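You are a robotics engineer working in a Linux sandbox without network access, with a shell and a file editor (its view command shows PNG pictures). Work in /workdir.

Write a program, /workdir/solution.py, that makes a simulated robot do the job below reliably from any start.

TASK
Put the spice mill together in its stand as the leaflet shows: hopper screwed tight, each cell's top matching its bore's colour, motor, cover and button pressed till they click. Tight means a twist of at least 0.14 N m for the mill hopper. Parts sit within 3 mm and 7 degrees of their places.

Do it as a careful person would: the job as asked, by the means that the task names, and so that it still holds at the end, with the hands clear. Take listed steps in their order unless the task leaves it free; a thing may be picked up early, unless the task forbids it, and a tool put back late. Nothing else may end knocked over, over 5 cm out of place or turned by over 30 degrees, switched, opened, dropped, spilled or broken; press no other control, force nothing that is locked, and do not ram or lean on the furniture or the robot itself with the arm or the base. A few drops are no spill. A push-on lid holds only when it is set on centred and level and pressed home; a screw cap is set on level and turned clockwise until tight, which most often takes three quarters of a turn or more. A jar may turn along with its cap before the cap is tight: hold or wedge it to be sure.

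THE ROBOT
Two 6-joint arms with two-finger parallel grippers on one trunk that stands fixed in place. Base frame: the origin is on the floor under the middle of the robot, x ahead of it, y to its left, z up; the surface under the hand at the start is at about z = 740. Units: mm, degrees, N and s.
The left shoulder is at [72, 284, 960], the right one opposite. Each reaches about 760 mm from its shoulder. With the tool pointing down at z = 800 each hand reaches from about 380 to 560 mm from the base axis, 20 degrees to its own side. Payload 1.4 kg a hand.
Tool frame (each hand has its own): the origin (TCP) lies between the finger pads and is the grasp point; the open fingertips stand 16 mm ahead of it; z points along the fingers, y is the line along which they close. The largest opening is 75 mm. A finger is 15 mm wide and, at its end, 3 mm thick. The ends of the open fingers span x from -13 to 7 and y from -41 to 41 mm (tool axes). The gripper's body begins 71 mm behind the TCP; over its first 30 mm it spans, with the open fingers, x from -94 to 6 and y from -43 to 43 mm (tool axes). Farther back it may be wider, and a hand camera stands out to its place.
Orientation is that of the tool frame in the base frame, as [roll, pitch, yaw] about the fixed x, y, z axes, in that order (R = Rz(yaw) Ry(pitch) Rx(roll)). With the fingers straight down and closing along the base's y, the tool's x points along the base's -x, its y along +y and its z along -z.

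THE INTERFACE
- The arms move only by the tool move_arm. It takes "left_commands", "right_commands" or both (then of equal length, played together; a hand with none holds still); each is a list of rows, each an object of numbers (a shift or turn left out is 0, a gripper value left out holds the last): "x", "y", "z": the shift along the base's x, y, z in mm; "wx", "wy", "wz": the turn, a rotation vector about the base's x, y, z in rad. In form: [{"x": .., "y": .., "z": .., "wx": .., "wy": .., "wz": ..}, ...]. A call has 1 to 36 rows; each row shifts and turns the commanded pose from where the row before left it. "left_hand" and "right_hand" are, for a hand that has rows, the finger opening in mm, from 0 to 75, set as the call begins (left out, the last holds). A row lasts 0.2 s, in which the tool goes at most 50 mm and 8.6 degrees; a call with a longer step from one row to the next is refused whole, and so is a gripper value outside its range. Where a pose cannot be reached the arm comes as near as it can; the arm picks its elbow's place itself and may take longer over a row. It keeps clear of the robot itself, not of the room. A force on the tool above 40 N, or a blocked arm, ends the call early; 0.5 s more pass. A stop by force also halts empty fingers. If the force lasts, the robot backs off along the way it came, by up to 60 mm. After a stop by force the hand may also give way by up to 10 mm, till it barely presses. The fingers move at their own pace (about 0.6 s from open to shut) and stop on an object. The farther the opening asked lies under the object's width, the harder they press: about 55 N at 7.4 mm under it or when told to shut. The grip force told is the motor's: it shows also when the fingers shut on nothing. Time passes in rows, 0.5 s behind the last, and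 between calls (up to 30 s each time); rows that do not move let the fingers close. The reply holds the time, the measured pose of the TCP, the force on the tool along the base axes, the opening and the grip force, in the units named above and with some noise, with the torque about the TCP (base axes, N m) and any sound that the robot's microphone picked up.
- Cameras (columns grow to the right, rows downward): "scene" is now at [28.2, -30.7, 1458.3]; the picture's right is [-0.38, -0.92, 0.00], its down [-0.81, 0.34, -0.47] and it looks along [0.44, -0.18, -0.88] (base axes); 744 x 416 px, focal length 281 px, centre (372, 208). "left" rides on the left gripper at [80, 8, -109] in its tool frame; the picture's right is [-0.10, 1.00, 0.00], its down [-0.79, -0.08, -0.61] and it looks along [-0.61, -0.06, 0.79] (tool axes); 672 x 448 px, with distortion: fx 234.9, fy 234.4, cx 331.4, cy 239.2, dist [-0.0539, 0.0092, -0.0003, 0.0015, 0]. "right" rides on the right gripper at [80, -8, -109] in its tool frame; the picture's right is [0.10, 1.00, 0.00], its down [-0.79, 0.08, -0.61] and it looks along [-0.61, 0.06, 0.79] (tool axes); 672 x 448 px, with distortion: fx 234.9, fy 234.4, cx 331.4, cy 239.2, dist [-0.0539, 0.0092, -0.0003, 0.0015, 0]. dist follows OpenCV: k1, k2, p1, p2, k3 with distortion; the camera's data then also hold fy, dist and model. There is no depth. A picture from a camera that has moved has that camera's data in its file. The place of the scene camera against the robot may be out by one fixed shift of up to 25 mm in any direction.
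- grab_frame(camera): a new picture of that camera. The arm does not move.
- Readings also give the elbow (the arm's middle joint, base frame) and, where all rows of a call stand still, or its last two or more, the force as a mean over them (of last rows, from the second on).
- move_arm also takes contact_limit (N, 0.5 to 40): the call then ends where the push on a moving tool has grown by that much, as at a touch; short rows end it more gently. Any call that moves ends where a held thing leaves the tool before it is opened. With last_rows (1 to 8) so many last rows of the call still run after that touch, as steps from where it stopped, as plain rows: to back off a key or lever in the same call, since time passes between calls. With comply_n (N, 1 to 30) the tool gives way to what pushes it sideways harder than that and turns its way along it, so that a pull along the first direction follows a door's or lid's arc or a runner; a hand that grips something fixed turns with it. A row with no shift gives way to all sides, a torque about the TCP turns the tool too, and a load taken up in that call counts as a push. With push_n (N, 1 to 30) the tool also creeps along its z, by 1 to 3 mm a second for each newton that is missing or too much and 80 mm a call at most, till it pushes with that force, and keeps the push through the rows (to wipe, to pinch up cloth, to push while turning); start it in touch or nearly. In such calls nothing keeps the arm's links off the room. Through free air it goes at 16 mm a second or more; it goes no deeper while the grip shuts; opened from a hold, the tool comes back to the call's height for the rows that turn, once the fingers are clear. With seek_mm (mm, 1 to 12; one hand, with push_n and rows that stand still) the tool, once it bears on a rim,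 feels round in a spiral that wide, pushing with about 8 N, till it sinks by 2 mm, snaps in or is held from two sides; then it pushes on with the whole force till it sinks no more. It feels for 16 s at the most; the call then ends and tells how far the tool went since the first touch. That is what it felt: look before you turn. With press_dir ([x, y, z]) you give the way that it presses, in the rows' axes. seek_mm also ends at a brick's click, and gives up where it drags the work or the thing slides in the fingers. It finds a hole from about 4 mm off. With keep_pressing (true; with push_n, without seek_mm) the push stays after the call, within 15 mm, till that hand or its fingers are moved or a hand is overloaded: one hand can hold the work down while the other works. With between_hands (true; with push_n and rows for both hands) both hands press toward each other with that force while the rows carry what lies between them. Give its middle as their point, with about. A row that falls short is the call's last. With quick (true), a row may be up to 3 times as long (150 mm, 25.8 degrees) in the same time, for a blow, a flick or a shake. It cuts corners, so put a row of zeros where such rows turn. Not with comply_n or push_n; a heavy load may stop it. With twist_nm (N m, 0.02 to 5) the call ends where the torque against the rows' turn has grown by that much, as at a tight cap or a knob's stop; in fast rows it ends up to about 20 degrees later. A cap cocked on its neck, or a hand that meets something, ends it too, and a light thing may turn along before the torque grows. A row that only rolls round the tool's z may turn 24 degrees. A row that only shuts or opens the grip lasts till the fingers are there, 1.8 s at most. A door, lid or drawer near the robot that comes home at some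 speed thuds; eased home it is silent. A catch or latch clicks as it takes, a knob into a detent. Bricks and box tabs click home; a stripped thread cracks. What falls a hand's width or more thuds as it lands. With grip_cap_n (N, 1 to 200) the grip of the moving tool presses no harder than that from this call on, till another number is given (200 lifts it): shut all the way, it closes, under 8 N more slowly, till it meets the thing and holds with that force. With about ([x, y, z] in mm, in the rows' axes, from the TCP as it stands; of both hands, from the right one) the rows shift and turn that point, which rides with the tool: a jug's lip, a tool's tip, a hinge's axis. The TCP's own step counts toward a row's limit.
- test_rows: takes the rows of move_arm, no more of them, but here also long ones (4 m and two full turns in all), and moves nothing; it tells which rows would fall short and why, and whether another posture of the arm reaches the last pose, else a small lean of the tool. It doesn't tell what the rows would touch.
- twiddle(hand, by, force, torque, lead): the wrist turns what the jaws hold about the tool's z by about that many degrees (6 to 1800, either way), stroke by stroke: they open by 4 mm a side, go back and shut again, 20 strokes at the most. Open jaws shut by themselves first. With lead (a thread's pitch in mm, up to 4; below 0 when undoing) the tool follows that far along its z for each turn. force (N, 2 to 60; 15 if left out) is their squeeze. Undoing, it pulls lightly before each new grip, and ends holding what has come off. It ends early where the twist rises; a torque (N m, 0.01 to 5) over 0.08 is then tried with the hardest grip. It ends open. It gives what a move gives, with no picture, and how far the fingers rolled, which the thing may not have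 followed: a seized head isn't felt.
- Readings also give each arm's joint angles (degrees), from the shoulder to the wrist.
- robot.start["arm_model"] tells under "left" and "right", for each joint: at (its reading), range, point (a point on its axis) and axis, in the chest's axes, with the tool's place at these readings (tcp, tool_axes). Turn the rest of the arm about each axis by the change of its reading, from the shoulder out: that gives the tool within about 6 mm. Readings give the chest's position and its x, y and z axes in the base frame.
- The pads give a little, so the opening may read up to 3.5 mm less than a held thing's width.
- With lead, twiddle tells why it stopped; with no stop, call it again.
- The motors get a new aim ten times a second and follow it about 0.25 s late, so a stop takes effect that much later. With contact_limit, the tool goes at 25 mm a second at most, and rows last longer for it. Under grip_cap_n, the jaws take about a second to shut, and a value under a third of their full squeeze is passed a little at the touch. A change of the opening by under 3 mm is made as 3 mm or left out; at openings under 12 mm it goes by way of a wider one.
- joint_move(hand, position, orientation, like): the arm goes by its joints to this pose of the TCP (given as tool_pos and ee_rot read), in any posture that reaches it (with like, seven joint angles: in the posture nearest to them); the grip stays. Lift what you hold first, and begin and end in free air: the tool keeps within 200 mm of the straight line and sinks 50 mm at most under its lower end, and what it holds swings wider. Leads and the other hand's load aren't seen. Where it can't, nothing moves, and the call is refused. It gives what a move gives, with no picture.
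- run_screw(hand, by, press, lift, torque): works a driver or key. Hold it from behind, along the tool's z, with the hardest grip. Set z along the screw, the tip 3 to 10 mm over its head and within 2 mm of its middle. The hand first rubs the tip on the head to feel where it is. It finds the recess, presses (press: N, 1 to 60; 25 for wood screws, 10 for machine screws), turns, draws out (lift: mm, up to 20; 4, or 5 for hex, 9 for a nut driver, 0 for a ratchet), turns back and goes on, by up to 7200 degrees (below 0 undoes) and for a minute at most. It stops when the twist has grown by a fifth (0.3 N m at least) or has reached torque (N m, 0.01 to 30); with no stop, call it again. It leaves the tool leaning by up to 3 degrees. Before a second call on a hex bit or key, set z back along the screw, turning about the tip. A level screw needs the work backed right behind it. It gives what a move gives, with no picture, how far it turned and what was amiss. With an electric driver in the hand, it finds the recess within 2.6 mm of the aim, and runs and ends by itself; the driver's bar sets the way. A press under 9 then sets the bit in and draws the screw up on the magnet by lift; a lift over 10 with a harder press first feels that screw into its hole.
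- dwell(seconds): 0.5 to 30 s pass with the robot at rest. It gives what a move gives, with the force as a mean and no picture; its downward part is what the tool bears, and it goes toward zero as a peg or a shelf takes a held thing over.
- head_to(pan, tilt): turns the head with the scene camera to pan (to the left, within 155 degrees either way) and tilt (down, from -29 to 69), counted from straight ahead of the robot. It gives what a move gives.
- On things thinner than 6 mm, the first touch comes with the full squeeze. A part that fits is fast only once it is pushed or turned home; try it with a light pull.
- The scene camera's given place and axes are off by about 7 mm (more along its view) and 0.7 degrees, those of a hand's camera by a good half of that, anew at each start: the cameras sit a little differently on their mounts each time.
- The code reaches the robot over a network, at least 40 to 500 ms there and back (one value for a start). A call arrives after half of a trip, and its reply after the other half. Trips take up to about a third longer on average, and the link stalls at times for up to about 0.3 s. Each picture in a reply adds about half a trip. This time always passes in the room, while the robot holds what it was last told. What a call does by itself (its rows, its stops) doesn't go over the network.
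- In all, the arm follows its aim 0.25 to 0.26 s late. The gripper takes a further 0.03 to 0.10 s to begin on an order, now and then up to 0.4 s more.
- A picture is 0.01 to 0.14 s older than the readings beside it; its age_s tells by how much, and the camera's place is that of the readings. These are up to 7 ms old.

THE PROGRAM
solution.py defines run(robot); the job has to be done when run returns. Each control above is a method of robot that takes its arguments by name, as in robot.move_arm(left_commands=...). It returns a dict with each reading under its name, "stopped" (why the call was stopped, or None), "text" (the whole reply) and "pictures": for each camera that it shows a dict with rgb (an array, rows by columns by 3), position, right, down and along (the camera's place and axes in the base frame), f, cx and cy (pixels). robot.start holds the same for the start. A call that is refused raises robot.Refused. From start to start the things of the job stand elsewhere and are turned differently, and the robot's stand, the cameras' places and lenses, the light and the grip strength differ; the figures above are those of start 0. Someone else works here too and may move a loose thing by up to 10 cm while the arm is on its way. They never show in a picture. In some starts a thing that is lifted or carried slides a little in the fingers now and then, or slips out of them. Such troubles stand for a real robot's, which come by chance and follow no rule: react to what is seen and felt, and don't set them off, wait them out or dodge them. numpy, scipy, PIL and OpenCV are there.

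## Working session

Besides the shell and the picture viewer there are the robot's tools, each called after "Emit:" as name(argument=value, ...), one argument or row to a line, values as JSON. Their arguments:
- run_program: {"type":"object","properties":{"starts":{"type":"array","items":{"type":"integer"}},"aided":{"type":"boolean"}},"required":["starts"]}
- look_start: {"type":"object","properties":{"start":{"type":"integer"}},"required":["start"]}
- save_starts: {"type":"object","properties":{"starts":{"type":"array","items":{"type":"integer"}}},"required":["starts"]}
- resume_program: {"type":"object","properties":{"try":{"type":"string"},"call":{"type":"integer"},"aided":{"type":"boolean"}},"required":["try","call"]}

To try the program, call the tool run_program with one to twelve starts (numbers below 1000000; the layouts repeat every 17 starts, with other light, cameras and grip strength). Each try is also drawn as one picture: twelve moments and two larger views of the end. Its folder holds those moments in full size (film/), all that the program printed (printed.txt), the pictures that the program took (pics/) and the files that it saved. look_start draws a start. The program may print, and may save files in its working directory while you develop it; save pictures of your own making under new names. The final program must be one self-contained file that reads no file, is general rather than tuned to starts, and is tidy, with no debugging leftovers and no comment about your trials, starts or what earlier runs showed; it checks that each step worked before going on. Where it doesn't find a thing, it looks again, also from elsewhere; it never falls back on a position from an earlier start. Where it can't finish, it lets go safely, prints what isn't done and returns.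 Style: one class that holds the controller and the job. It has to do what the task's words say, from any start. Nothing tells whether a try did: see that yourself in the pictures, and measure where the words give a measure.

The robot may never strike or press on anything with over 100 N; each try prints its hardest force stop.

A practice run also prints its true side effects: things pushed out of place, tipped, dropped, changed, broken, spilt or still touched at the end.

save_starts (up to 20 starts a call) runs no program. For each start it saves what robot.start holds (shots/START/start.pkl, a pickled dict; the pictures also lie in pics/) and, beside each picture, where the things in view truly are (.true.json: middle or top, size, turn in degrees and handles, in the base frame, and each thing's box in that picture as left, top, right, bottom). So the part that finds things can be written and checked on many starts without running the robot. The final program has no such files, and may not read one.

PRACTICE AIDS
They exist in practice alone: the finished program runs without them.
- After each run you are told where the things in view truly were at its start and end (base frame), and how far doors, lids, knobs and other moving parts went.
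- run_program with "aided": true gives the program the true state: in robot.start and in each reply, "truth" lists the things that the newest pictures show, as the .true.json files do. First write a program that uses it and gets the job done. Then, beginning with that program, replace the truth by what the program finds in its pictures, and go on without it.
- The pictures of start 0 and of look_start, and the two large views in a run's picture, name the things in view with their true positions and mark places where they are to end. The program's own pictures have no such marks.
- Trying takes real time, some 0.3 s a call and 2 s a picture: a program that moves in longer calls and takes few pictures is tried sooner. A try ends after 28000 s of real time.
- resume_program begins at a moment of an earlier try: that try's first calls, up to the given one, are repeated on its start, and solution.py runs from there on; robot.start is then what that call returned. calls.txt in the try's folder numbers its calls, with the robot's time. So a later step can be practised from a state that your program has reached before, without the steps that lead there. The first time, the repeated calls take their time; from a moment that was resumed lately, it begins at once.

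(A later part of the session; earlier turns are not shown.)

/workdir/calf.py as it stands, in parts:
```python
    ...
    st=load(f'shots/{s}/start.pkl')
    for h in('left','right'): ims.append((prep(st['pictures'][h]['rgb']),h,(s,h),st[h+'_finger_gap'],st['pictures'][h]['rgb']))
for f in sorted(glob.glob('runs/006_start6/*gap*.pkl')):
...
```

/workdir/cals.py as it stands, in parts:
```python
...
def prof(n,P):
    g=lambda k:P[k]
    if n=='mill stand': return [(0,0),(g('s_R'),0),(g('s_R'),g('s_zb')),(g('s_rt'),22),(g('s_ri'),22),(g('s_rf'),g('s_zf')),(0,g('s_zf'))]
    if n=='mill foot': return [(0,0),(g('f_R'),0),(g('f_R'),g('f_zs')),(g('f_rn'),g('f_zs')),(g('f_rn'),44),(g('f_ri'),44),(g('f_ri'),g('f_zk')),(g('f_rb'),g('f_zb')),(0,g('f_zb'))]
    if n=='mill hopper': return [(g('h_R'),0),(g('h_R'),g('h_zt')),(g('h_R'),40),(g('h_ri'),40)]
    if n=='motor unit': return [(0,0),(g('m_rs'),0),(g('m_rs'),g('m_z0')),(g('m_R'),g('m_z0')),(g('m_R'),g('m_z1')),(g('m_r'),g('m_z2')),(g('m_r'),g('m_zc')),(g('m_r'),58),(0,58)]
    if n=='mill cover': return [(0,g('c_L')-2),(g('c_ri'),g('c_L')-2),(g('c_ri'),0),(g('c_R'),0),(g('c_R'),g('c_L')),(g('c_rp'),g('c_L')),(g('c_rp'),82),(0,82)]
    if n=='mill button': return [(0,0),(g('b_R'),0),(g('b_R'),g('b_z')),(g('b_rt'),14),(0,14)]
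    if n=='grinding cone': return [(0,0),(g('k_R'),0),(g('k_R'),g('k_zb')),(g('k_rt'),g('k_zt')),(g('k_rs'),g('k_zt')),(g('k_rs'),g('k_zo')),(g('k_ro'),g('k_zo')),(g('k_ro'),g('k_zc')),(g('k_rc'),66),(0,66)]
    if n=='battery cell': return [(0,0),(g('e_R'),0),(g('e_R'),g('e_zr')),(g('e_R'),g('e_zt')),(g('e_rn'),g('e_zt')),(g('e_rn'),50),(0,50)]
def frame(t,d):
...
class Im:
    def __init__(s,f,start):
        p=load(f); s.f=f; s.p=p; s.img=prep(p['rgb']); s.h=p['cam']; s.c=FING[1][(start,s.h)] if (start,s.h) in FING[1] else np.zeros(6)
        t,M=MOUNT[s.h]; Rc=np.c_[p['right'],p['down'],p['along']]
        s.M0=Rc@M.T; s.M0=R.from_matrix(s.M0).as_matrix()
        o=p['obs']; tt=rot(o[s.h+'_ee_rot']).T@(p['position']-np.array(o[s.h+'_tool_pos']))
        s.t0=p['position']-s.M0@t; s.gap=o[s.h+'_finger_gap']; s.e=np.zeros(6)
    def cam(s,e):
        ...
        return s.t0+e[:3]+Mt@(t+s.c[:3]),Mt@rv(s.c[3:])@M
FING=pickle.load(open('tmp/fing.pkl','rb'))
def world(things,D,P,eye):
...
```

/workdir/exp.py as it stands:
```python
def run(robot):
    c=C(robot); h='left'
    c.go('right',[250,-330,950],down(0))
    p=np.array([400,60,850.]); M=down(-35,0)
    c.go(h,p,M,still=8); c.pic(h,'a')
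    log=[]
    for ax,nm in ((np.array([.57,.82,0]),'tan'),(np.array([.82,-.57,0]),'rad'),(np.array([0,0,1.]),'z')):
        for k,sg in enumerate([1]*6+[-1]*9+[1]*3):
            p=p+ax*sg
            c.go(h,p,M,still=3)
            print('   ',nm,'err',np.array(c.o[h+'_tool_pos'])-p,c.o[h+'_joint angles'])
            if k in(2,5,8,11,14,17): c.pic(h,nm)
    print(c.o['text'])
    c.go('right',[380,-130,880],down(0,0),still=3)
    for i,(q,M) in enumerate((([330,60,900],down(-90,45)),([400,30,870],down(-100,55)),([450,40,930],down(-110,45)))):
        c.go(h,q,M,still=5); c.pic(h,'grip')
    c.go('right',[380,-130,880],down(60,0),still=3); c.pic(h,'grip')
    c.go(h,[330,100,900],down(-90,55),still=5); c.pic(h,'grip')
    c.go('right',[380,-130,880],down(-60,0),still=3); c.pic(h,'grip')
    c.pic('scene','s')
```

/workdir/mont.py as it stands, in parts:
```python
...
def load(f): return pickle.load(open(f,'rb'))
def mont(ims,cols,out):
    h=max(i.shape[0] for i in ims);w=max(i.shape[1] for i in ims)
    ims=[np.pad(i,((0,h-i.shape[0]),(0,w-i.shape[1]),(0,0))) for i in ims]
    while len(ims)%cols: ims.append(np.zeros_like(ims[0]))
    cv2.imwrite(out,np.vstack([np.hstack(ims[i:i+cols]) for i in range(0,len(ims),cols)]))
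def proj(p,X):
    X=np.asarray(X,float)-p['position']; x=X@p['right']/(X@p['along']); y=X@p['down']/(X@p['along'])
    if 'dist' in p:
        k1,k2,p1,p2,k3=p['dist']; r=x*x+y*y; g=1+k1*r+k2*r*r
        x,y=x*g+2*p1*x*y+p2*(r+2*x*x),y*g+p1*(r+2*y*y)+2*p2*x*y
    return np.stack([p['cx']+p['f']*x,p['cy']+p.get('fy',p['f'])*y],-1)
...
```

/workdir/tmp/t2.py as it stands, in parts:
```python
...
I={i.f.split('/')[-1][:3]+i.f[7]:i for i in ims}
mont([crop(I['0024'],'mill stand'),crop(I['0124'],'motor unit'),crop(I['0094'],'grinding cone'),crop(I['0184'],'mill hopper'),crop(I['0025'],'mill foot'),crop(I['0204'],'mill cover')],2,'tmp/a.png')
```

View /workdir/tmp/a.png

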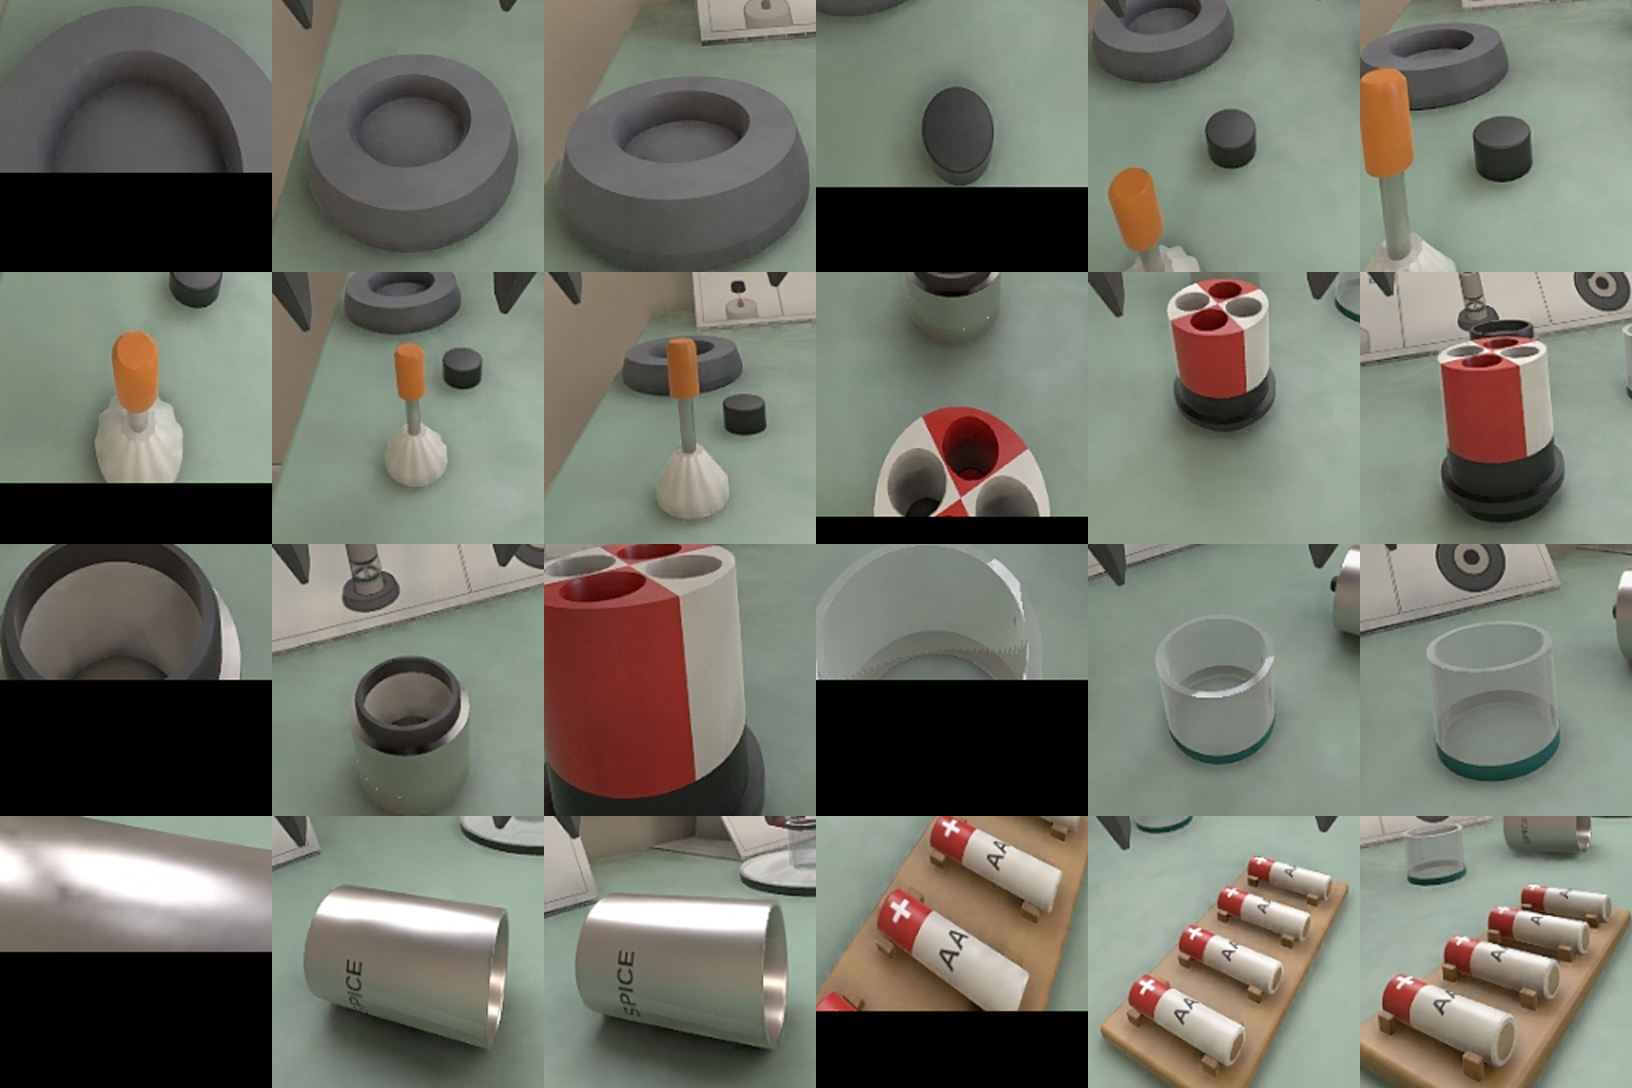

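```bash
mkdir -p /workdir/src && cd /workdir/src && cat > a_geo.py <<'E'
import cv2
import numpy as np
from scipy.spatial.transform import Rotation

HANDS = ("left", "right")
TABLE = 740.0
UP = np.array([0.0, 0.0, 1.0])
inv = np.linalg.inv
norm = np.linalg.norm


# ---------------------------------------------------------------- frames (4 x 4, mm and degrees)

def frame(position=(0, 0, 0), axes=np.eye(3)):
    result = np.eye(4)
    result[:3, :3], result[:3, 3] = axes, position
    return result


def shift(x=0.0, y=0.0, z=0.0):
    return frame((x, y, z))


def turn(x=0.0, y=0.0, z=0.0):
    """The turn given by a rotation vector."""
    return frame(axes=cv2.Rodrigues(np.radians([float(x), float(y), float(z)]))[0])


def euler(position, angles):
    return frame(position, Rotation.from_euler("xyz", angles, degrees=True).as_matrix())


def apply(pose, points):
    return np.asarray(points, float) @ pose[:3, :3].T + pose[:3, 3]


def unit(vectors):
    return vectors / np.maximum(norm(vectors, axis=-1, keepdims=True), 1e-9)


def offset(start, end):
    """Shift and rotation vector that lead from one pose to another, in base axes."""
    rotation = Rotation.from_matrix(end[:3, :3] @ start[:3, :3].T)
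    return np.r_[end[:3, 3] - start[:3, 3], rotation.as_rotvec(degrees=True)]


def moved(pose, step, pivot=None):
    """A pose shifted by step[:3] and turned by step[3:] about its origin or a pivot."""
    pivot = pose[:3, 3] if pivot is None else pivot
    return frame(pivot + step[:3]) @ turn(*step[3:]) @ frame(-pivot) @ pose


def swing(start, end):
    """The shortest rotation vector from one direction to another."""
    across = np.cross(start, end)
    return unit(across) * np.degrees(np.arctan2(norm(across), start @ end))


def angle(one, other):
    return np.degrees(np.arctan2(norm(np.cross(one, other)), one @ other))


def heading(vector):
    return np.degrees(np.arctan2(vector[1], vector[0]))


def pointing(position, yaw=0.0, pitch=0.0, roll=0.0):
    """A tool pose with the fingers down, leaning by pitch towards the direction yaw."""
    return frame(position) @ turn(z=yaw) @ turn(y=180 - pitch) @ turn(z=roll)


# ---------------------------------------------------------------- the arms

MIRROR = {"right": np.eye(4), "left": np.diag([1.0, -1, 1, 1])}
SHOULDER = np.array([60.0, -300, 960])
LINKS = (((0, 0, 0), 2), ((20, 0, 0), 1), ((0, 0, 264), 1), ((-60, 0, 245), 1), ((0, 0, 74), 0), ((0, 35.35, 0), 1))
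FLANGE = shift(44, 130.95, 0) @ turn(x=-90)
LOWEST = np.array([-148, -88, 13.8, -88, 2, -118])
HIGHEST = np.array([173, 118, 175, 88, 178, 118])


def chain(hand, joints):
    """The frames of the six joints and of the tool."""
    pose, frames = frame(SHOULDER), []
    for (link, axis), value in zip(LINKS, joints):
        pose = pose @ frame(link) @ turn(*np.eye(3)[axis] * value)
        frames.append(pose)
    return MIRROR[hand] @ np.array(frames + [pose @ FLANGE]) @ MIRROR[hand]


def joints_for(hand, tool):
    """Joint angles for a tool pose or a stack of them; NaN where the arm is too short."""
    tool = MIRROR[hand] @ tool @ MIRROR[hand] @ inv(FLANGE)
    axes = tool[..., :3, :3]
    x, y, z = np.moveaxis(tool[..., :3, 3] - 35.35 * axes[..., 1] - SHOULDER, -1, 0)
    base = np.arctan2(y, x)
    cos, sin = np.cos(base), np.sin(base)
    ahead = cos * axes[..., 0, 1] + sin * axes[..., 1, 1]
    side = cos[..., None] * axes[..., 1, :] - sin[..., None] * axes[..., 0, :]
    slope = np.arctan2(ahead, axes[..., 2, 1])
    r, z = np.hypot(x, y) - 20 - 74 * np.sin(slope), z - 74 * np.cos(slope)
    fore = np.hypot(60, 245)
    with np.errstate(invalid="ignore"):
        bend = np.arccos((r * r + z * z - 264 ** 2 - fore ** 2) / (2 * 264 * fore))
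    upper = np.arctan2(r, z) - np.arctan2(fore * np.sin(bend), 264 + fore * np.cos(bend))
    elbow = bend + np.arctan2(60, 245)
    wrist = (slope - upper - elbow + np.pi) % (2 * np.pi) - np.pi
    return np.degrees(np.stack([base, upper, elbow, wrist, np.arccos(np.clip(side[..., 1], -1, 1)),
                                np.arctan2(side[..., 0], -side[..., 2])], -1))


def slack(hand, tool):
    """Degrees left to the nearest joint limit; negative out of reach."""
    joints = joints_for(hand, tool)
    return np.nan_to_num(np.minimum(joints - LOWEST, HIGHEST - joints).min(-1), nan=-99)

E
cat > b_vis.py <<'E'

# ---------------------------------------------------------------- the parts

COLOURS = {
    "table": (105, 130, 105), "black": (35, 35, 37), "grey": (80, 78, 82), "white": (200, 195, 180),
    "red": (160, 35, 30), "orange": (200, 110, 40), "teal": (15, 70, 65), "steel": (135, 135, 125),
    "clear": (130, 145, 130), "quarters": (0, 0, 0), "pale": (125, 120, 108), "maroon": (85, 12, 10),
}
MATERIAL = {name: index for index, name in enumerate(COLOURS)}
PALETTE = np.array(list(COLOURS.values()), float)
VAGUE = [MATERIAL[name] for name in ("table", "steel", "clear")]

# Turned outlines: radius, height and the material from there to the next point.
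PROFILES = {
    "stand": [(0, 0, "grey"), (50, 0, "grey"), (50, 4, "grey"), (46.2, 22, "grey"), (28.45, 22, "grey"),
              (26.05, 8, "grey"), (0, 8, "grey")],
    "foot": [(0, 0, "steel"), (25.5, 0, "steel"), (25.5, 36, "steel"), (21.9, 36, "black"), (21.9, 44, "black"),
             (19.5, 44, "black"), (19.5, 36, "steel"), (15.5, 6, "grey"), (0, 6, "grey")],
    "cone": [(0, 0, "white"), (15, 0, "white"), (15, 4, "white"), (5.5, 21, "white"), (3, 21, "steel"),
             (3, 44, "orange"), (6, 44, "orange"), (6, 63, "orange"), (4.6, 66, "orange"), (0, 66, "orange")],
    "hopper": [(22.15, 0, "clear"), (25.1, 0, "teal"), (25.1, 5.8, "clear"), (25, 40, "clear"),
               (22.15, 40, "clear")],
    "motor": [(0, 0, "black"), (20.7, 0, "black"), (20.7, 5, "black"), (24.5, 5, "black"), (24.5, 10, "black"),
              (22.2, 10, "black"), (22.2, 24, "quarters"), (22.2, 58, "quarters"), (0, 58, "quarters")],
    "cell": [(0, 0, "steel"), (6.95, 0, "white"), (6.95, 33.8, "red"), (6.95, 48.85, "red"), (2.2, 48.85, "steel"),
             (2.2, 50, "steel"), (0, 50, "steel")],
    "cover": [(0, 72, "steel"), (24.3, 72, "steel"), (24.3, 0, "steel"), (25.5, 0, "steel"), (25.5, 73.7, "steel"),
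              (3.9, 73.7, "black"), (3.9, 82, "black"), (0, 82, "black")],
    "button": [(0, 0, "black"), (12, 0, "black"), (12, 13.6, "black"), (0, 14, "black")],
}
OUTLINES = {name: np.array([point[:2] for point in points], float) for name, points in PROFILES.items()}
SKINS = {name: np.array([MATERIAL[point[2]] for point in points]) for name, points in PROFILES.items()}
RADIUS = {name: outline[:, 0].max() for name, outline in OUTLINES.items()}
HEIGHT = {name: outline[:, 1].max() for name, outline in OUTLINES.items()}
BORE_RADIUS = 7.8
BORES = 11.9 * np.array([[1, 0], [-1, 0], [0, 1], [0, -1]])     # in the motor's frame: two red, two white


def cast(bodies, eye, rays):
    """Distance and material of the first opaque surface on each ray; bodies are (name, pose) pairs."""
    nearest, material = np.full(len(rays), np.inf), np.zeros(len(rays), int)
    for name, pose in bodies:
        origin, along = apply(inv(pose), eye), rays @ pose[:3, :3]
        solid = np.flatnonzero(SKINS[name][:-1] != MATERIAL["clear"])
        (r0, z0), (r1, z1) = OUTLINES[name][solid].T, OUTLINES[name][solid + 1].T
        z1 = z1 + 1e-3 * (z1 == z0)
        slope = (r1 - r0) / (z1 - z0)
        radius, growth = r0 + slope * (origin[2] - z0), slope * along[:, 2:]
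        a = (along[:, :2] ** 2).sum(1)[:, None] - growth ** 2
        b = (along[:, :2] @ origin[:2])[:, None] - radius * growth
        with np.errstate(all="ignore"):
            root = np.sqrt(b * b - a * (origin[:2] @ origin[:2] - radius ** 2))
            reach = np.stack([(-b - root) / a, (root - b) / a])
            share = (origin[2] + reach * along[:, 2:] - z0) / (z1 - z0)
            reach = np.where((share >= 0) & (share <= 1) & (reach > 0), reach, np.inf).min(0)
        first = np.flatnonzero(reach.min(1) < nearest)
        nearest[first], skin = reach[first].min(1), SKINS[name][solid[reach[first].argmin(1)]]
        if name == "motor":
            spot = origin[:2] + nearest[first, None] * along[first, :2]
            red = abs(spot[:, 0]) > abs(spot[:, 1])
            bore = norm(spot[:, None] - BORES, axis=2).min(1) < BORE_RADIUS
            shades = np.array([MATERIAL[shade] for shade in ("white", "red", "pale", "maroon")])
            skin = np.where(skin == MATERIAL["quarters"], shades[red + 2 * bore], skin)
        material[first] = skin
    return nearest, material


def wire(name, eye, pitch):
    """Points and tangents, about pitch apart, on a part's rims and on its silhouette as seen from eye."""
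    points, tangents = [], []

    def ring(radius, height, centre=(0, 0)):
        angles = np.linspace(0, 2 * np.pi, int(np.clip(2 * np.pi * radius / pitch, 6, 90)), endpoint=False)
        points.append(np.c_[centre + radius * np.c_[np.cos(angles), np.sin(angles)], np.full(len(angles), height)])
        tangents.append(np.c_[-np.sin(angles), np.cos(angles), 0 * angles])

    def line(bearing, low, high):
        ends = np.array([[r * np.cos(bearing), r * np.sin(bearing), z] for r, z in (low, high)])
        count = int(min(norm(ends[1] - ends[0]) / pitch, 30))
        points.append(ends[0] + (np.arange(count)[:, None] + 0.5) / max(count, 1) * (ends[1] - ends[0]))
        tangents.append(np.tile(unit(ends[1] - ends[0]), (count, 1)))

    outline, skin = OUTLINES[name], SKINS[name]
    for radius, height in outline[outline[:, 0] > 0]:
        ring(radius, height)
    for low, high in zip(outline, outline[1:]):
        if high[1] - low[1] > 2:
            touch = (low[0] + (high[0] - low[0]) / (high[1] - low[1]) * (eye[2] - low[1])) / max(norm(eye[:2]), 1e-6)
            for side in (-1, 1) if abs(touch) < 1 else ():
                line(np.arctan2(eye[1], eye[0]) + side * np.arccos(touch), low, high)
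    if name == "motor":
        for quarter, centre in enumerate(BORES):
            ring(BORE_RADIUS, HEIGHT[name], centre)
            line((quarter + 0.5) * np.pi / 2, outline[-3], outline[-2])
            line((quarter + 0.5) * np.pi / 2, (11, HEIGHT[name]), outline[-2])
    return np.vstack(points), np.vstack(tangents)


# ---------------------------------------------------------------- pictures

FINGER = np.array([[-47.1, 1.8, -31.7], [-5.9, -0.2, 15.45], [6.8, 0, 16.1], [6.46, 2.86, 16.26],
                   [6.6, 7.5, -10.55], [6.9, 23.9, -50.6], [8, 26, -62], [-75, 3, -62]])
PALM = np.array([[x, y, z] for x in (-94, 8) for y in (-46, 46) for z in (-62, -75)], float)


def finger(gap, side):
    return (FINGER + [0, gap / 2, 0]) * [1, side, 1]


def camera_pose(picture):
    axes = np.c_[picture["right"], picture["down"], picture["along"]]
    return frame(picture["position"], Rotation.from_matrix(axes).as_matrix())


class View:
    """A picture with its camera's pose, in which the outlines of known parts are matched."""

    def __init__(self, picture, pose):
        self.pose, self.eye = pose, pose[:3, 3]
        self.rgb = np.asarray(picture["rgb"], np.float32)
        self.focal = np.array([picture["f"], picture.get("fy", picture["f"])])
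        self.centre = np.array([picture["cx"], picture["cy"]])
        self.lens = np.array(picture.get("dist", np.zeros(5)), float)
        self.size = np.array(self.rgb.shape[1::-1])
        self.rgb *= 115 / np.clip(np.median(self.rgb.mean(2)), 50, 160)
        self.sharp = cv2.GaussianBlur(self.rgb, (0, 0), 0.7)
        self.blind = np.ones(self.rgb.shape[:2], np.uint8)
        self.blind[3:-3, 3:-3] = 0

    def project(self, points):
        local = (points - self.eye) @ self.pose[:3, :3]
        x, y = np.moveaxis(local[..., :2] / np.maximum(local[..., 2:], 5), -1, 0)
        k1, k2, p1, p2, _ = self.lens
        r = np.minimum(x * x + y * y, 6)
        gain = 1 + k1 * r + k2 * r * r
        bent = np.stack([x * gain + 2 * p1 * x * y + p2 * (r + 2 * x * x),
                         y * gain + 2 * p2 * x * y + p1 * (r + 2 * y * y)], -1)
        return self.centre + self.focal * bent

    def rays(self, pixels):
        flat = ((np.reshape(pixels, (-1, 1, 2)) - self.centre) / self.focal).astype(float)
        flat = cv2.undistortPoints(flat, np.eye(3), self.lens)[:, 0]
        return unit(np.c_[flat, np.ones(len(flat))]) @ self.pose[:3, :3].T

    def cells(self, pixels):
        """Row and column indices of pixels, kept inside the picture."""
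        whole = np.clip(np.rint(pixels), 0, self.size - 1).astype(int)
        return whole[..., 1], whole[..., 0]

    def sees(self, points):
        return (self.blind[self.cells(self.project(points))] == 0) & ((points - self.eye) @ self.pose[:3, 2] > 20)

    def hide(self, points, margin=2):
        """Mark the convex hull of points as not to be used."""
        hull = cv2.convexHull(np.rint(np.clip(self.project(points), -2000, 2000)).astype(np.int32))
        cv2.fillConvexPoly(self.blind, hull, 1)
        cv2.polylines(self.blind, [hull], True, 1, 2 * margin)

    def normals(self, points, tangents):
        pixels = self.project(points)
        return pixels, unit(self.project(points + 0.05 * tangents) - pixels)[:, ::-1] * [-1, 1]

    def edges(self, bodies, others=(), spacing=3.0):
        """Visible edge points of bodies, their pixels and normals, and the colour step expected across each."""
        points, tangents = [], []
        for name, pose in bodies:
            eye = apply(inv(pose), self.eye)
            spots, ways = wire(name, eye, spacing * norm(eye - [0, 0, HEIGHT[name] / 2]) / self.focal[0])
            points.append(apply(pose, spots))
            tangents.append(ways @ pose[:3, :3].T)
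        points, tangents, scene = np.vstack(points), np.vstack(tangents), [*bodies, *others]
        sight = points - self.eye
        shown = self.sees(points) & (cast(scene, self.eye, unit(sight))[0] > norm(sight, axis=1) - 0.7)
        points = points[shown]
        pixels, normals = self.normals(points, tangents[shown])
        if not len(points):
            return points, pixels, normals, points
        before, after = (cast(scene, self.eye, self.rays(pixels + side * normals))[1] for side in (-1.2, 1.2))
        step = PALETTE[after] - PALETTE[before]
        step[np.isin(before, VAGUE) & np.isin(after, VAGUE)] = 0
        return points, pixels, normals, step

    @staticmethod
    def response(gradient, step):
        """How strongly colour gradients answer to the steps expected there."""
        size = np.sqrt((gradient ** 2).sum(-1))
        return np.where(step.any(-1), np.maximum((gradient * unit(step)).sum(-1), 0.25 * size), 0.7 * size)

    def nearest_edges(self, pixels, normals, step, span):
        """For each point, the offset along its normal to the likeliest edge, and that edge's strength (0 to 1)."""
        offsets = np.arange(-np.ceil(2 * span) - 1, np.ceil(2 * span) + 1.1, 0.5)
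        spots = (pixels[:, None] + normals[:, None] * offsets[:, None]).astype(np.float32)
        colours = cv2.remap(self.sharp, spots[..., 0], spots[..., 1], cv2.INTER_CUBIC, None, cv2.BORDER_REPLICATE)
        rise = self.response(colours[:, 2:] - colours[:, :-2], step[:, None])
        left, middle, right = rise[:, :-2], rise[:, 1:-1], rise[:, 2:]
        strength = middle ** 2 / (middle ** 2 + 8 ** 2) * (middle >= left) * (middle > right)
        place = offsets[2:-2] + 0.25 * np.clip((left - right) / np.minimum(left - 2 * middle + right, -1e-6), -1, 1)
        best = np.arange(len(pixels)), (strength * np.exp(-0.5 * (place / span) ** 2)).argmax(1)
        return place[best], strength[best]

    def candidates(self, points, normals, step, shifts, count):
        """The few well separated shifts of edge points that fit the picture best."""
        soft = cv2.GaussianBlur(self.rgb, (0, 0), 1.3)
        across, down = (cv2.Sobel(soft, cv2.CV_32F, *order) / 8 for order in ((1, 0), (0, 1)))
        some = slice(None, None, len(points) // 150 + 1)
        points, normals, step = points[some], normals[some].astype(np.float32), step[some].astype(np.float32)
        weight, scores = np.where(step.any(1), 1, 0.6), []
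        for part in np.array_split(shifts, len(shifts) // 2000 + 1):
            at = self.cells(self.project(points + part[:, None]))
            rise = self.response(across[at] * normals[:, :1] + down[at] * normals[:, 1:], step)
            scores.append(np.where(self.blind[at], 0.3, rise / (rise + 7)) @ weight)
        scores, best = np.concatenate(scores), []
        places = self.project(points.mean(0) + shifts)
        for _ in range(count):
            best.append(shifts[scores.argmax()])
            scores[norm(places - places[scores.argmax()], axis=1) < 4] = -1
        return best

    def grid(self, point, spread):
        """Shifts of a point that cover a position covariance in steps of about two pixels."""
        distance = norm(point - self.eye)
        sight = (point - self.eye) / distance
        side = unit(np.cross(self.pose[:3, 1], sight))
        axes, steps = np.array([side, np.cross(sight, side), sight]), distance / self.focal[0] * np.array([2, 2, 10])
        counts = np.minimum(2.7 * np.sqrt(np.diag(axes @ spread @ axes.T)) / steps, 40).astype(int)
        shifts = np.stack(np.meshgrid(*(np.arange(-n, n + 1) for n in counts)), -1).reshape(-1, 3) * steps @ axes
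        wider = spread + axes.T @ np.diag(steps ** 2 / 16) @ axes
        return shifts[((shifts @ inv(wider)) * shifts).sum(1) < 8]

    def slopes(self, points, normals, pivot):
        """How edge points move along their normals as their body shifts and turns about a pivot."""
        pixels = self.project(points)
        slope = np.stack([((self.project(points + 0.01 * axis) - pixels) * normals).sum(1) for axis in np.eye(3)], 1)
        return 100 * np.c_[slope, np.radians(np.cross(points - pivot, slope))]

    def refine(self, group, start, guess, pivot, prior, others, spans):
        """Pull a group of parts from a start onto the nearest edges: pose, match (0 to 1), merit, covariance."""
        pose, local = start, apply(inv(guess), pivot)
        for span in spans:
            points, pixels, normals, step = self.edges([(name, pose @ place) for name, place in group], others)
            if len(points) < 10:
                return pose, 0.0, -1.0, inv(prior)
            miss, strength = self.nearest_edges(pixels, normals, step, span)
            slopes, trust = self.slopes(points, normals, apply(pose, local)), np.where(step.any(1), 1, 0.5)
            gone = offset(guess @ frame(local), pose @ frame(local))
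            noise, change = max(0.45 * span, 0.4), np.zeros(6)
            for _ in range(4):
                rest = miss - slopes @ change
                weight = strength * trust / (noise ** 2 + rest ** 2) / 2
                information = slopes.T * weight @ slopes + prior
                change = np.linalg.solve(information, slopes.T @ (weight * miss) - prior @ gone)
            pose = moved(pose, change, apply(pose, local))
        match = (strength * np.exp(-0.5 * (rest / 0.8) ** 2)) @ trust / trust.sum()
        return pose, match, match - 0.004 * gone @ prior @ gone, inv(information)

    def fit(self, group, guess, spread, others=(), tries=4):
        """The pose of a rigid group of (name, pose in the group) near a guess, whose covariance is spread."""
        pivot = np.mean([apply(guess @ place, [0, 0, HEIGHT[name] / 2]) for name, place in group], 0)
        points, _, normals, step = self.edges([(name, guess @ place) for name, place in group], others)
        if len(points) < 10:
            return guess, 0.0, spread
        prior = inv(spread)
        starts = self.candidates(points, normals, step, self.grid(pivot, spread[:3, :3]), tries)
        fits = [self.refine(group, frame(start) @ guess, guess, pivot, prior, others, (3, 2, 1.5, 1))
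                for start in starts]
        pose, match, _, spread = self.refine(group, max(fits, key=lambda fit: fit[2])[0], guess, pivot, prior,
                                             others, (1, 0.8))
        return pose, match, spread

    def calibrate(self, gap):
        """The pose of a hand's camera in its tool frame, from the outline of the fingers."""
        points, tangents = [], []
        for side in (-1, 1):
            corners = finger(gap, side)
            for low, high, count in zip(corners, corners[1:], (16, 3, 1, 8, 14)):
                points.append(low + np.linspace(0.1, 1, count + 2)[1:-1, None] * (high - low))
                tangents.append(np.tile(unit(high - low), (count, 1)))
        points, tangents = np.vstack(points), np.vstack(tangents)
        axes, step = self.pose[:3, :3], np.zeros_like(points)
        spread = axes @ np.diag([4.0, 4, 8]) ** 2 @ axes.T
        shifts = np.vstack([self.grid(points.mean(0), spread) + axes @ [x, y, z]
                            for x in (0, 0.6) for y in (0, 0.6) for z in (-2, 0, 2)])
        error = self.candidates(points, self.normals(points, tangents)[1], step, shifts, 1)[0]
        for span in (1.5, 1, 1, 0.8):
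            pixels, normals = self.normals(points + error, tangents)
            miss, strength = self.nearest_edges(pixels, normals, step, span)
            slopes = self.slopes(points + error, normals, self.eye)[:, :3]
            weight = strength / (0.15 * span ** 2 + miss ** 2)
            error = error + np.linalg.solve(slopes.T * weight @ slopes + inv(spread), slopes.T @ (weight * miss))
        return frame(-error) @ self.pose, np.mean(strength * np.exp(-0.5 * miss ** 2))

E
cd .. && cat > dev.py <<'E'
import pickle,glob,sys,time
for _f in ('a_geo','b_vis'): exec(compile(open(f'/workdir/src/{_f}.py').read(),_f,'exec'))
from mont import mont,load
np.set_printoptions(precision=2,suppress=True,linewidth=200)
NAMES={'mill stand':'stand','mill foot':'foot','grinding cone':'cone','mill hopper':'hopper','motor unit':'motor','battery cell':'cell','mill cover':'cover','mill button':'button'}
def tool_of(o,h): return euler(o[h+'_tool_pos'],o[h+'_ee_rot'])
_m={}
def mounts(start):
    if start not in _m:
        st=load(f'/workdir/shots/{start}/start.pkl'); _m[start]={}
        for h in HANDS:
            p=st['pictures'][h]; told=inv(tool_of(st,h))@camera_pose(p)
            _m[start][h]=(told,)+View(p,told).calibrate(st[h+'_finger_gap'])
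    return _m[start]
def hview(p,start):
    h=p['cam']; told,true,_=mounts(start)[h]; tool=camera_pose(p)@inv(told); v=View(p,tool@true); v.tool=tool
    for s in(-1,1): v.hide(apply(tool,finger(p['obs'][h+'_finger_gap'],s)))
    v.hide(apply(tool,PALM)); v.blind[330:,200:470]=1
    return v
def true_pose(t):
    n=NAMES[t['name']]; c=np.array(t['centre'])
    if t['tilt']>45:
        a=t['yaw']+(90 if n=='cell' else 180); return frame(c)@turn(z=a)@turn(y=90)@shift(z=-HEIGHT[n]/2)
    return frame(c)@turn(z=t['yaw']+(45 if n=='motor' else 0))@shift(z=-HEIGHT[n]/2)
def draw(v,bodies,k=3,others=(),crop=None):
    a=cv2.resize(np.clip(255*(v.rgb[:,:,::-1]/255.)**.9,0,255).astype(np.uint8),None,fx=k,fy=k,interpolation=cv2.INTER_CUBIC)
    P,U,N,S=v.edges(bodies,others)
    for u,s in zip(U,S): cv2.circle(a,tuple((((u+.5)*k-.5)*16).astype(int).tolist()),14,(0,255,255) if s.any() else (255,255,0),-1,cv2.LINE_AA,4)
    if crop:
        c=np.clip(((U.min(0)+U.max(0))/2 if len(U) else v.centre)*k,crop//2,v.size*k-crop//2).astype(int); a=a[c[1]-crop//2:c[1]+crop//2,c[0]-crop//2:c[0]+crop//2]
    return a[::-1,::-1].copy() if v.lens.any() else a
E
cat > tmp/b.py <<'E'
import sys; sys.path.insert(0,'.')
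from dev import *
old=load('tmp/fing.pkl')[1]
t=time.time()
for s in range(17):
    for h in HANDS:
        told,true,m=mounts(s)[h]; print(s,h,true[:3,3]-[80.2,7.9 if h=='left' else -7.8,-109.1 if h=='left' else -108.5],old[s,h][:3],round(m,2))
print(time.time()-t)
ims=[]
for f in sorted(glob.glob('runs/004_start4/0*.pkl'))[1:25]:
    p=load(f); n=f.split('/')[-1][4:-4].replace('_',' ').rstrip('1')
    ts=[t for t in p['truth'] if t['name']==n]
    if not ts: continue
    v=hview(p,4); g=true_pose(ts[min(1,len(ts)-1)]); t=time.time()
    pose,m,cov=v.fit([(NAMES[n],np.eye(4))],g,np.diag([8,8,8,4,4,4.])**2)
    print(f[-25:],offset(g,pose),round(m,2),np.sqrt(np.diag(cov)),round(time.time()-t,2))
    ims.append(draw(v,[(NAMES[n],pose)],2,crop=280))
mont(ims,6,'tmp/a.png')
E
python tmp/b.py
```

```text
0 left [ 3.48 -1.32 -3.98] [ 3.82 -1.62 -3.68] 0.84
0 right [ 2.97  3.93 -2.91] [ 2.63  2.94 -3.04] 0.76
1 left [-1.2   3.74  0.52] [-1.64  2.7  -0.38] 0.86
1 right [-3.98 -1.54  0.27] [-2.95 -1.05  0.96] 0.81
2 left [ 5.91  6.42 -6.78] [ 6.11  5.97 -6.47] 0.85
2 right [-2.51  5.93  1.99] [-3.04  5.89  1.4 ] 0.74
3 left [ 5.36  1.13 -2.08] [ 5.52  1.29 -1.97] 0.86
3 right [-7.24 -0.97  6.85] [-7.79 -0.97  6.32] 0.83
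4 left [ 3.2   1.44 -0.08] [ 2.9   1.88 -0.1 ] 0.93
4 right [ 2.79 -0.47  1.22] [ 2.64 -0.28  1.19] 0.82
5 left [-9.39 -1.51  6.58] [-9.07 -2.1   6.8 ] 0.89
5 right [-2.64 -3.36  5.41] [-3.02 -3.28  5.21] 0.87
6 left [ 3.45  0.8  -7.46] [ 3.54 -0.31 -7.14] 0.89
6 right [ 4.83 -0.76 -0.65] [ 4.88 -0.39 -0.59] 0.88
7 left [ 4.42  2.28 -2.41] [ 4.78  0.54 -2.4 ] 0.9
7 right [ 2.44  0.55 -5.84] [ 2.18 -0.   -5.9 ] 0.85
8 left [-2.69  4.47  1.71] [-2.37  4.26  1.95] 0.91
8 right [-0.98  4.43  0.89] [-0.46  4.28  1.24] 0.86
9 left [-2.09 -3.22 -0.27] [-1.93 -4.01 -0.06] 0.83
9 right [-1.53 -0.56 -1.56] [-1.23 -0.95 -1.08] 0.82
10 left [-0.56  1.17 -0.76] [-0.21  0.8  -0.51] 0.9
10 right [-2.33 -2.51  5.35] [-2.13 -1.75  5.25] 0.81
11 left [-1.02 -0.49  0.61] [-0.46 -0.38  1.03] 0.76
11 right [-5.53  2.55  2.14] [-5.6   2.34  2.14] 0.82
12 left [-3.29 -0.1  -0.76] [-2.82 -0.38 -0.4 ] 0.89
12 right [-0.03 -1.76 -6.31] [ 0.73 -1.49 -5.36] 0.8
13 left [-2.26  0.6  10.38] [-2.7   0.5   9.94] 0.75
13 right [0.88 2.93 0.1 ] [0.78 2.45 0.33] 0.83
14 left [ 1.15  2.37 -3.24] [ 1.31  1.05 -3.3 ] 0.92
14 right [ 4.21  2.15 -5.02] [ 3.89  1.76 -4.43] 0.78
15 left [ 1.92  1.67 -4.16] [ 1.79  1.66 -4.12] 0.86
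15 right [ 3.8  -2.07 -2.95] [ 3.6  -1.84 -2.86] 0.68
16 left [-0.92  0.79  5.38] [-1.22  0.39  5.21] 0.85
16 right [-1.73  1.56  5.77] [-2.29  1.73  5.36] 0.89
9.662001848220825
start4/001_mill_stand.pkl [-8.81  1.02 -9.27 -1.16  3.54 -0.  ] 0.51 [0.29 0.14 0.43 0.52 0.57 3.99] 0.11
start4/002_mill_stand.pkl [ 0.97 -0.81 -4.57 -1.62  1.69 -0.  ] 0.59 [0.19 0.07 0.22 0.25 0.21 4.  ] 0.11
start4/003_mill_stand.pkl [ 0.27  0.77 -9.02 -0.68  2.22  0.  ] 0.6 [0.2  0.06 0.13 0.2  0.12 4.  ] 0.12
tart4/004_mill_button.pkl [-2.66 -0.57 -2.48 -1.33  0.81 -0.  ] 0.87 [0.16 0.08 0.58 0.74 0.76 4.  ] 0.06
tart4/005_mill_button.pkl [-1.63 -2.03 -6.69 -1.21  3.92  0.  ] 0.92 [0.67 0.11 0.87 1.17 1.17 3.99] 0.04
tart4/006_mill_button.pkl [  1.1   -1.36 -10.53  -0.65   2.31   0.  ] 0.89 [0.8  0.1  0.56 0.92 0.87 4.  ] 0.05
rt4/007_grinding_cone.pkl [-3.56 -0.05 -2.35 -1.75  2.35 -0.  ] 0.77 [0.16 0.04 0.51 0.18 0.24 3.99] 0.16
rt4/008_grinding_cone.pkl [-1.38 -2.1  -6.03 -1.53  1.33 -0.  ] 0.72 [0.63 0.06 0.66 0.16 0.47 4.  ] 0.11
rt4/009_grinding_cone.pkl [ 1.73 -1.48 -9.92 -0.58  0.6  -0.  ] 0.66 [0.64 0.06 0.34 0.15 0.76 4.  ] 0.09
start4/010_motor_unit.pkl [-17.66   3.81  -5.5   -0.64   2.62   1.7 ] 0.17 [0.35 0.1  0.54 0.31 0.77 0.36] 0.17
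start4/011_motor_unit.pkl [18.37 -5.61  9.29 -2.11 -0.07 -0.76] 0.77 [0.17 0.08 0.15 0.15 0.17 0.25] 0.13
start4/012_motor_unit.pkl [  0.48   0.15 -10.12  -0.54   2.3   -1.41] 0.74 [0.14 0.07 0.08 0.12 0.14 0.24] 0.15
_start4/013_mill_foot.pkl [ 3.5   3.98 -6.87 -1.78 -1.22  0.  ] 0.7 [0.12 0.07 0.1  0.24 0.34 4.  ] 0.28
_start4/014_mill_foot.pkl [-14.61   5.33 -20.74   0.09   5.22  -0.01] 0.6 [0.3  0.14 0.32 0.43 0.29 3.99] 0.11
_start4/015_mill_foot.pkl [ 8.16 -2.75 18.91  0.54  0.3  -0.  ] 0.38 [0.84 0.4  0.22 0.28 0.23 4.  ] 0.12
tart4/016_mill_hopper.pkl [ 0.74  6.96 -3.83 -1.37  1.24  0.  ] 0.5 [0.19 0.1  0.19 0.2  0.21 4.  ] 0.2
tart4/017_mill_hopper.pkl [-2.83  5.42 -2.54 -1.25  2.25  0.  ] 0.64 [0.16 0.09 0.24 0.23 0.16 4.  ] 0.09
tart4/018_mill_hopper.pkl [-0.31  2.26 -7.95 -0.67  1.75  0.  ] 0.62 [0.18 0.1  0.13 0.18 0.13 4.  ] 0.11
start4/019_mill_cover.pkl [ 5.08  6.99 -4.31 -0.86  1.56 -1.84] 0.82 [0.16 0.14 0.14 3.56 1.86 0.62] 0.21
start4/020_mill_cover.pkl [ 0.79  2.73 -4.16  0.1  -0.19  1.89] 0.56 [0.17 0.21 0.23 3.43 2.06 0.21] 0.1
start4/021_mill_cover.pkl [ 2.62  2.4  -6.34 -0.75  1.36 -1.69] 0.7 [0.15 0.16 0.14 3.55 1.84 0.19] 0.11
rt4/022_battery_cell1.pkl [-0.88  3.85  0.6  -0.87  1.96  0.8 ] 0.77 [0.11 0.11 0.45 3.65 1.8  0.33] 0.07
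rt4/023_battery_cell1.pkl [-3.99  2.12 -2.48 -1.16  2.59 -0.35] 0.77 [0.82 0.48 1.09 3.68 1.88 0.84] 0.06
rt4/024_battery_cell1.pkl [-1.56  3.43 -6.87 -1.74  3.89 -3.11] 0.74 [0.92 0.52 0.64 3.73 1.5  0.77] 0.07
```

View /workdir/tmp/a.png

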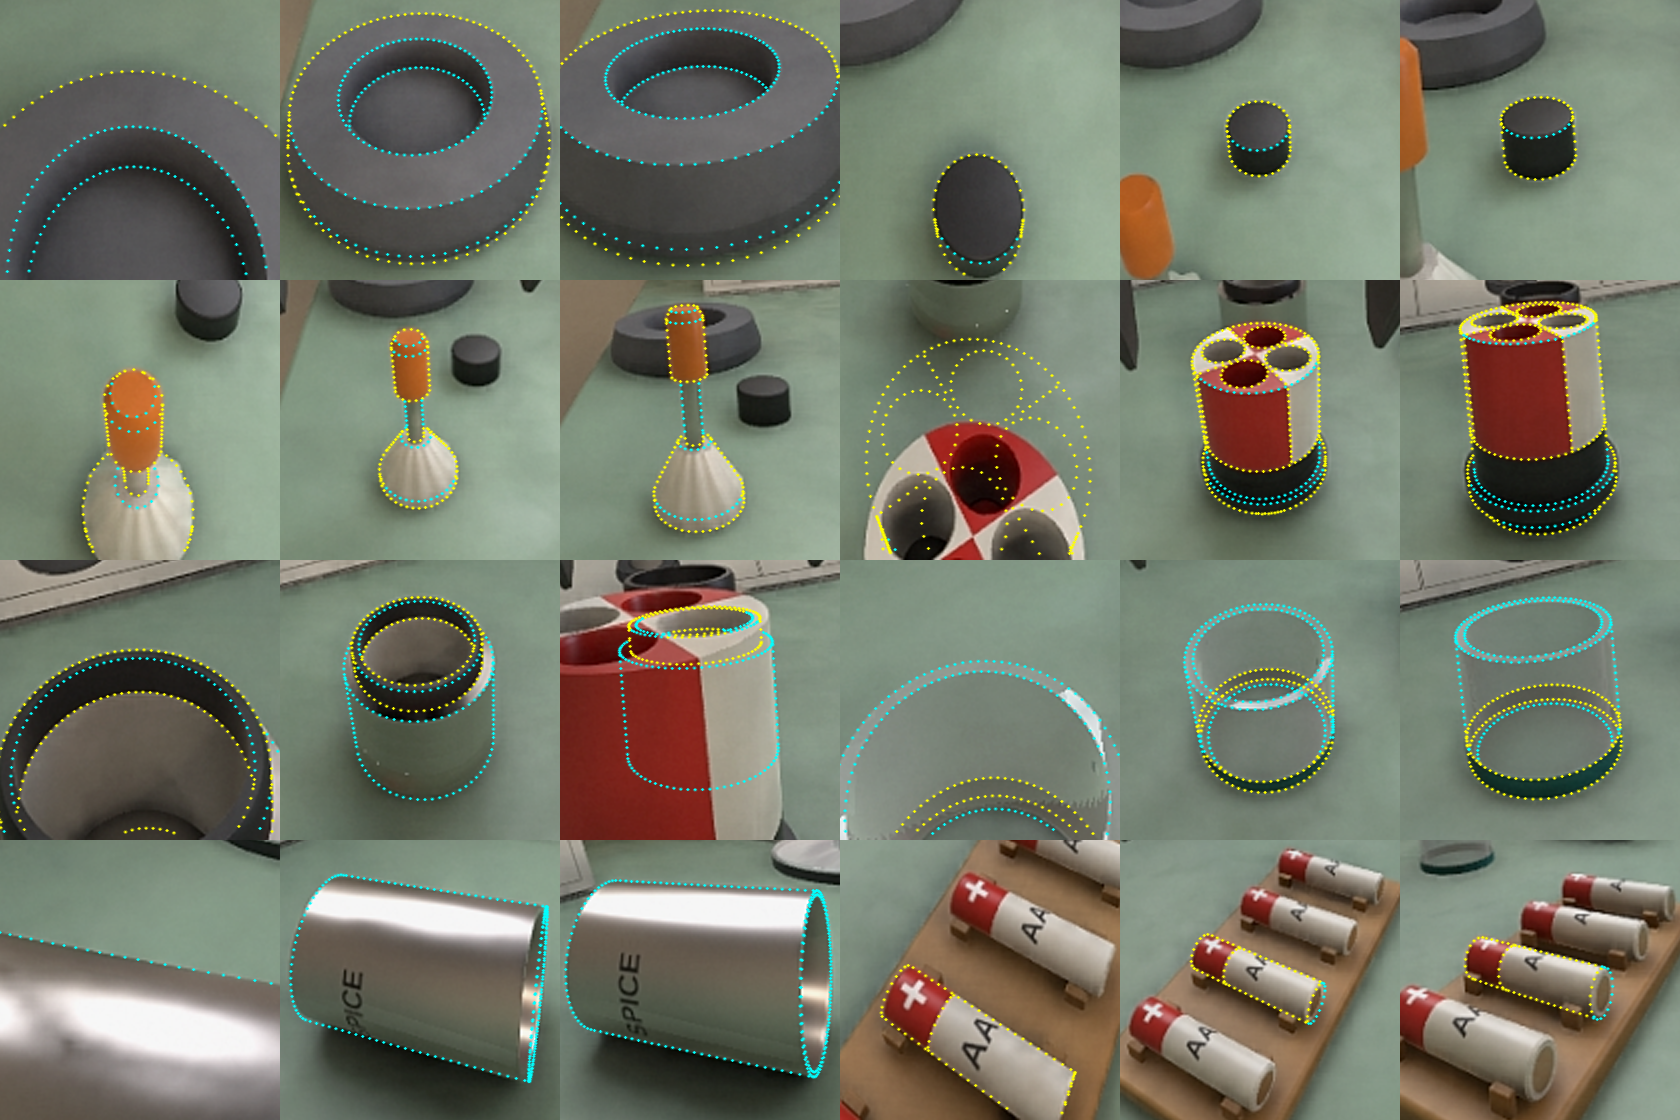

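```bash
cd /workdir/src && python - <<'E'
s=open('a_geo.py').read()
a=s.index('def chain('); b=s.index('def joints_for')
s=s[:a]+'''def chain(hand, joints):
    """The frames of the six joints and of the tool, for a set of joint angles or a stack of them."""
    joints = np.radians(joints)
    pose, frames = frame(SHOULDER), []
    for index, (link, axis) in enumerate(LINKS):
        step, one, other = np.tile(frame(link), (*joints.shape[:-1], 1, 1)), (axis + 1) % 3, (axis + 2) % 3
        step[..., one, one] = step[..., other, other] = np.cos(joints[..., index])
        step[..., other, one], step[..., one, other] = np.sin(joints[..., index]), -np.sin(joints[..., index])
        pose = pose @ step
        frames.append(pose)
    return MIRROR[hand] @ np.stack(frames + [pose @ FLANGE], -3) @ MIRROR[hand]


def tool_at(hand, joints):
    return chain(hand, joints)[..., -1, :, :]


'''+s[b:]
open('a_geo.py','w').write(s)
E
cd .. && cat > mk.sh <<'E'
#!/bin/bash
cat "$@" > solution.py
E
cat > exp.py <<'E'
import pickle
def run(robot):
    o=robot.start; rng=np.random.default_rng(1)
    aim={h:euler(o[h+'_tool_pos'],o[h+'_ee_rot']) for h in HANDS}
    def go(h,T,still=0):
        q0,q1=joints_for(h,aim[h]),joints_for(h,T)
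        n=int(abs(q1-q0).max()/5)+1
        while True:
            P=[aim[h]]+list(tool_at(h,np.linspace(q0,q1,n+1)[1:])); d=np.array([offset(a,b) for a,b in zip(P,P[1:])])
            if norm(d[:,:3],axis=1).max()<40 and norm(d[:,3:],axis=1).max()<8: break
            n+=1
        rows=[dict(zip(('x','y','z','wx','wy','wz'),map(float,np.r_[r[:3],np.radians(r[3:])]))) for r in d]+[{'x':0.}]*still
        for i in range(0,len(rows),36): o=robot.move_arm(**{h+'_commands':rows[i:i+36]})
        aim[h]=T
        print(o['time_s'],h,offset(T,euler(o[h+'_tool_pos'],o[h+'_ee_rot'])).round(1),o['stopped'])
        return o
    park={h:pointing((100,s*550,1020),s*80) for h,s in(('left',1),('right',-1))}
    for h in HANDS: go(h,park[h])
    g=robot.grab_frame(camera='scene'); T=g['truth']; pickle.dump((g['pictures']['scene'],T),open('scene.pkl','wb'))
    marks=[np.array(t['centre']) for t in T if t['name'] in('mill stand','motor unit')]
    k=0
    for h in HANDS:
        last=joints_for(h,park[h])
        for i in range(16):
            while True:
                c=marks[i%len(marks)]; yaw=heading(c-[60,300 if h=='left' else -300,0])+rng.uniform(-70,70); pitch=rng.uniform(-50,60)
                M=pointing((0,0,0),yaw,pitch); el=np.clip(90-pitch-37+rng.uniform(-15,35),30,110); d=rng.uniform(190,300)
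                eye=c+d*np.array([-np.cos(np.radians(el))*np.cos(np.radians(yaw)),-np.cos(np.radians(el))*np.sin(np.radians(yaw)),np.sin(np.radians(el))])
                P=frame(eye-M[:3,:3]@[80,0,-109])@M
                if slack(h,P)<8 or joints_for(h,P)[2]<40 or (90-pitch-37)-el>12: continue
                path=tool_at(h,np.linspace(last,joints_for(h,P),20)); pts=np.array([apply(p,[[0,0,16],[84,0,-115],[-94,45,-71],[-94,-45,-71],[0,60,-50],[0,-60,-50]]) for p in path])
                if pts[...,2].min()>850 and pts[...,0].max()<720 and not((pts[...,0]<160)&(pts[...,2]<940)).any() and not((pts[...,1]<-340)&(pts[...,2]<910)).any(): break
            last=joints_for(h,P); o=go(h,P,8)
            g=robot.grab_frame(camera=h); p=dict(g['pictures'][h]); p.update(obs={k:v for k,v in o.items() if k not in('pictures','text')},truth=g['truth'],cam=h,all=T)
            pickle.dump(p,open('%03d_e.pkl'%k,'wb')); k+=1
        go(h,frame((0,0,40))@aim[h] if slack(h,frame((0,0,40))@aim[h])>3 else aim[h]); go(h,park[h])
E
./mk.sh src/a_geo.py exp.py; cat > tmp/fake.py <<'E'
import sys,json; sys.path.insert(0,'/workdir')
from dev import *
import os; os.chdir('/tmp')
class Fake:
    def __init__(s,n): s.start=load(f'/workdir/shots/{n}/start.pkl'); s.n=n
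    def move_arm(s,**k): return s.start
    def grab_frame(s,camera):
        T={}
        for f in glob.glob(f'/workdir/shots/{s.n}/pics/*.true.json'):
            for t in json.load(open(f))['things']: T[t['name']]=t
        return dict(pictures=s.start['pictures'],truth=list(T.values()))
ns={}; exec(open('/workdir/solution.py').read(),ns)
for n in map(int,sys.argv[1:]): t=time.time(); ns['run'](Fake(n)); print('T',time.time()-t)
E
timeout 200 python tmp/fake.py 10 8 1 15 | grep T
```

```text
T 0.1318216323852539
T 0.14751243591308594
T 0.14714646339416504
T 0.1651463508605957
```

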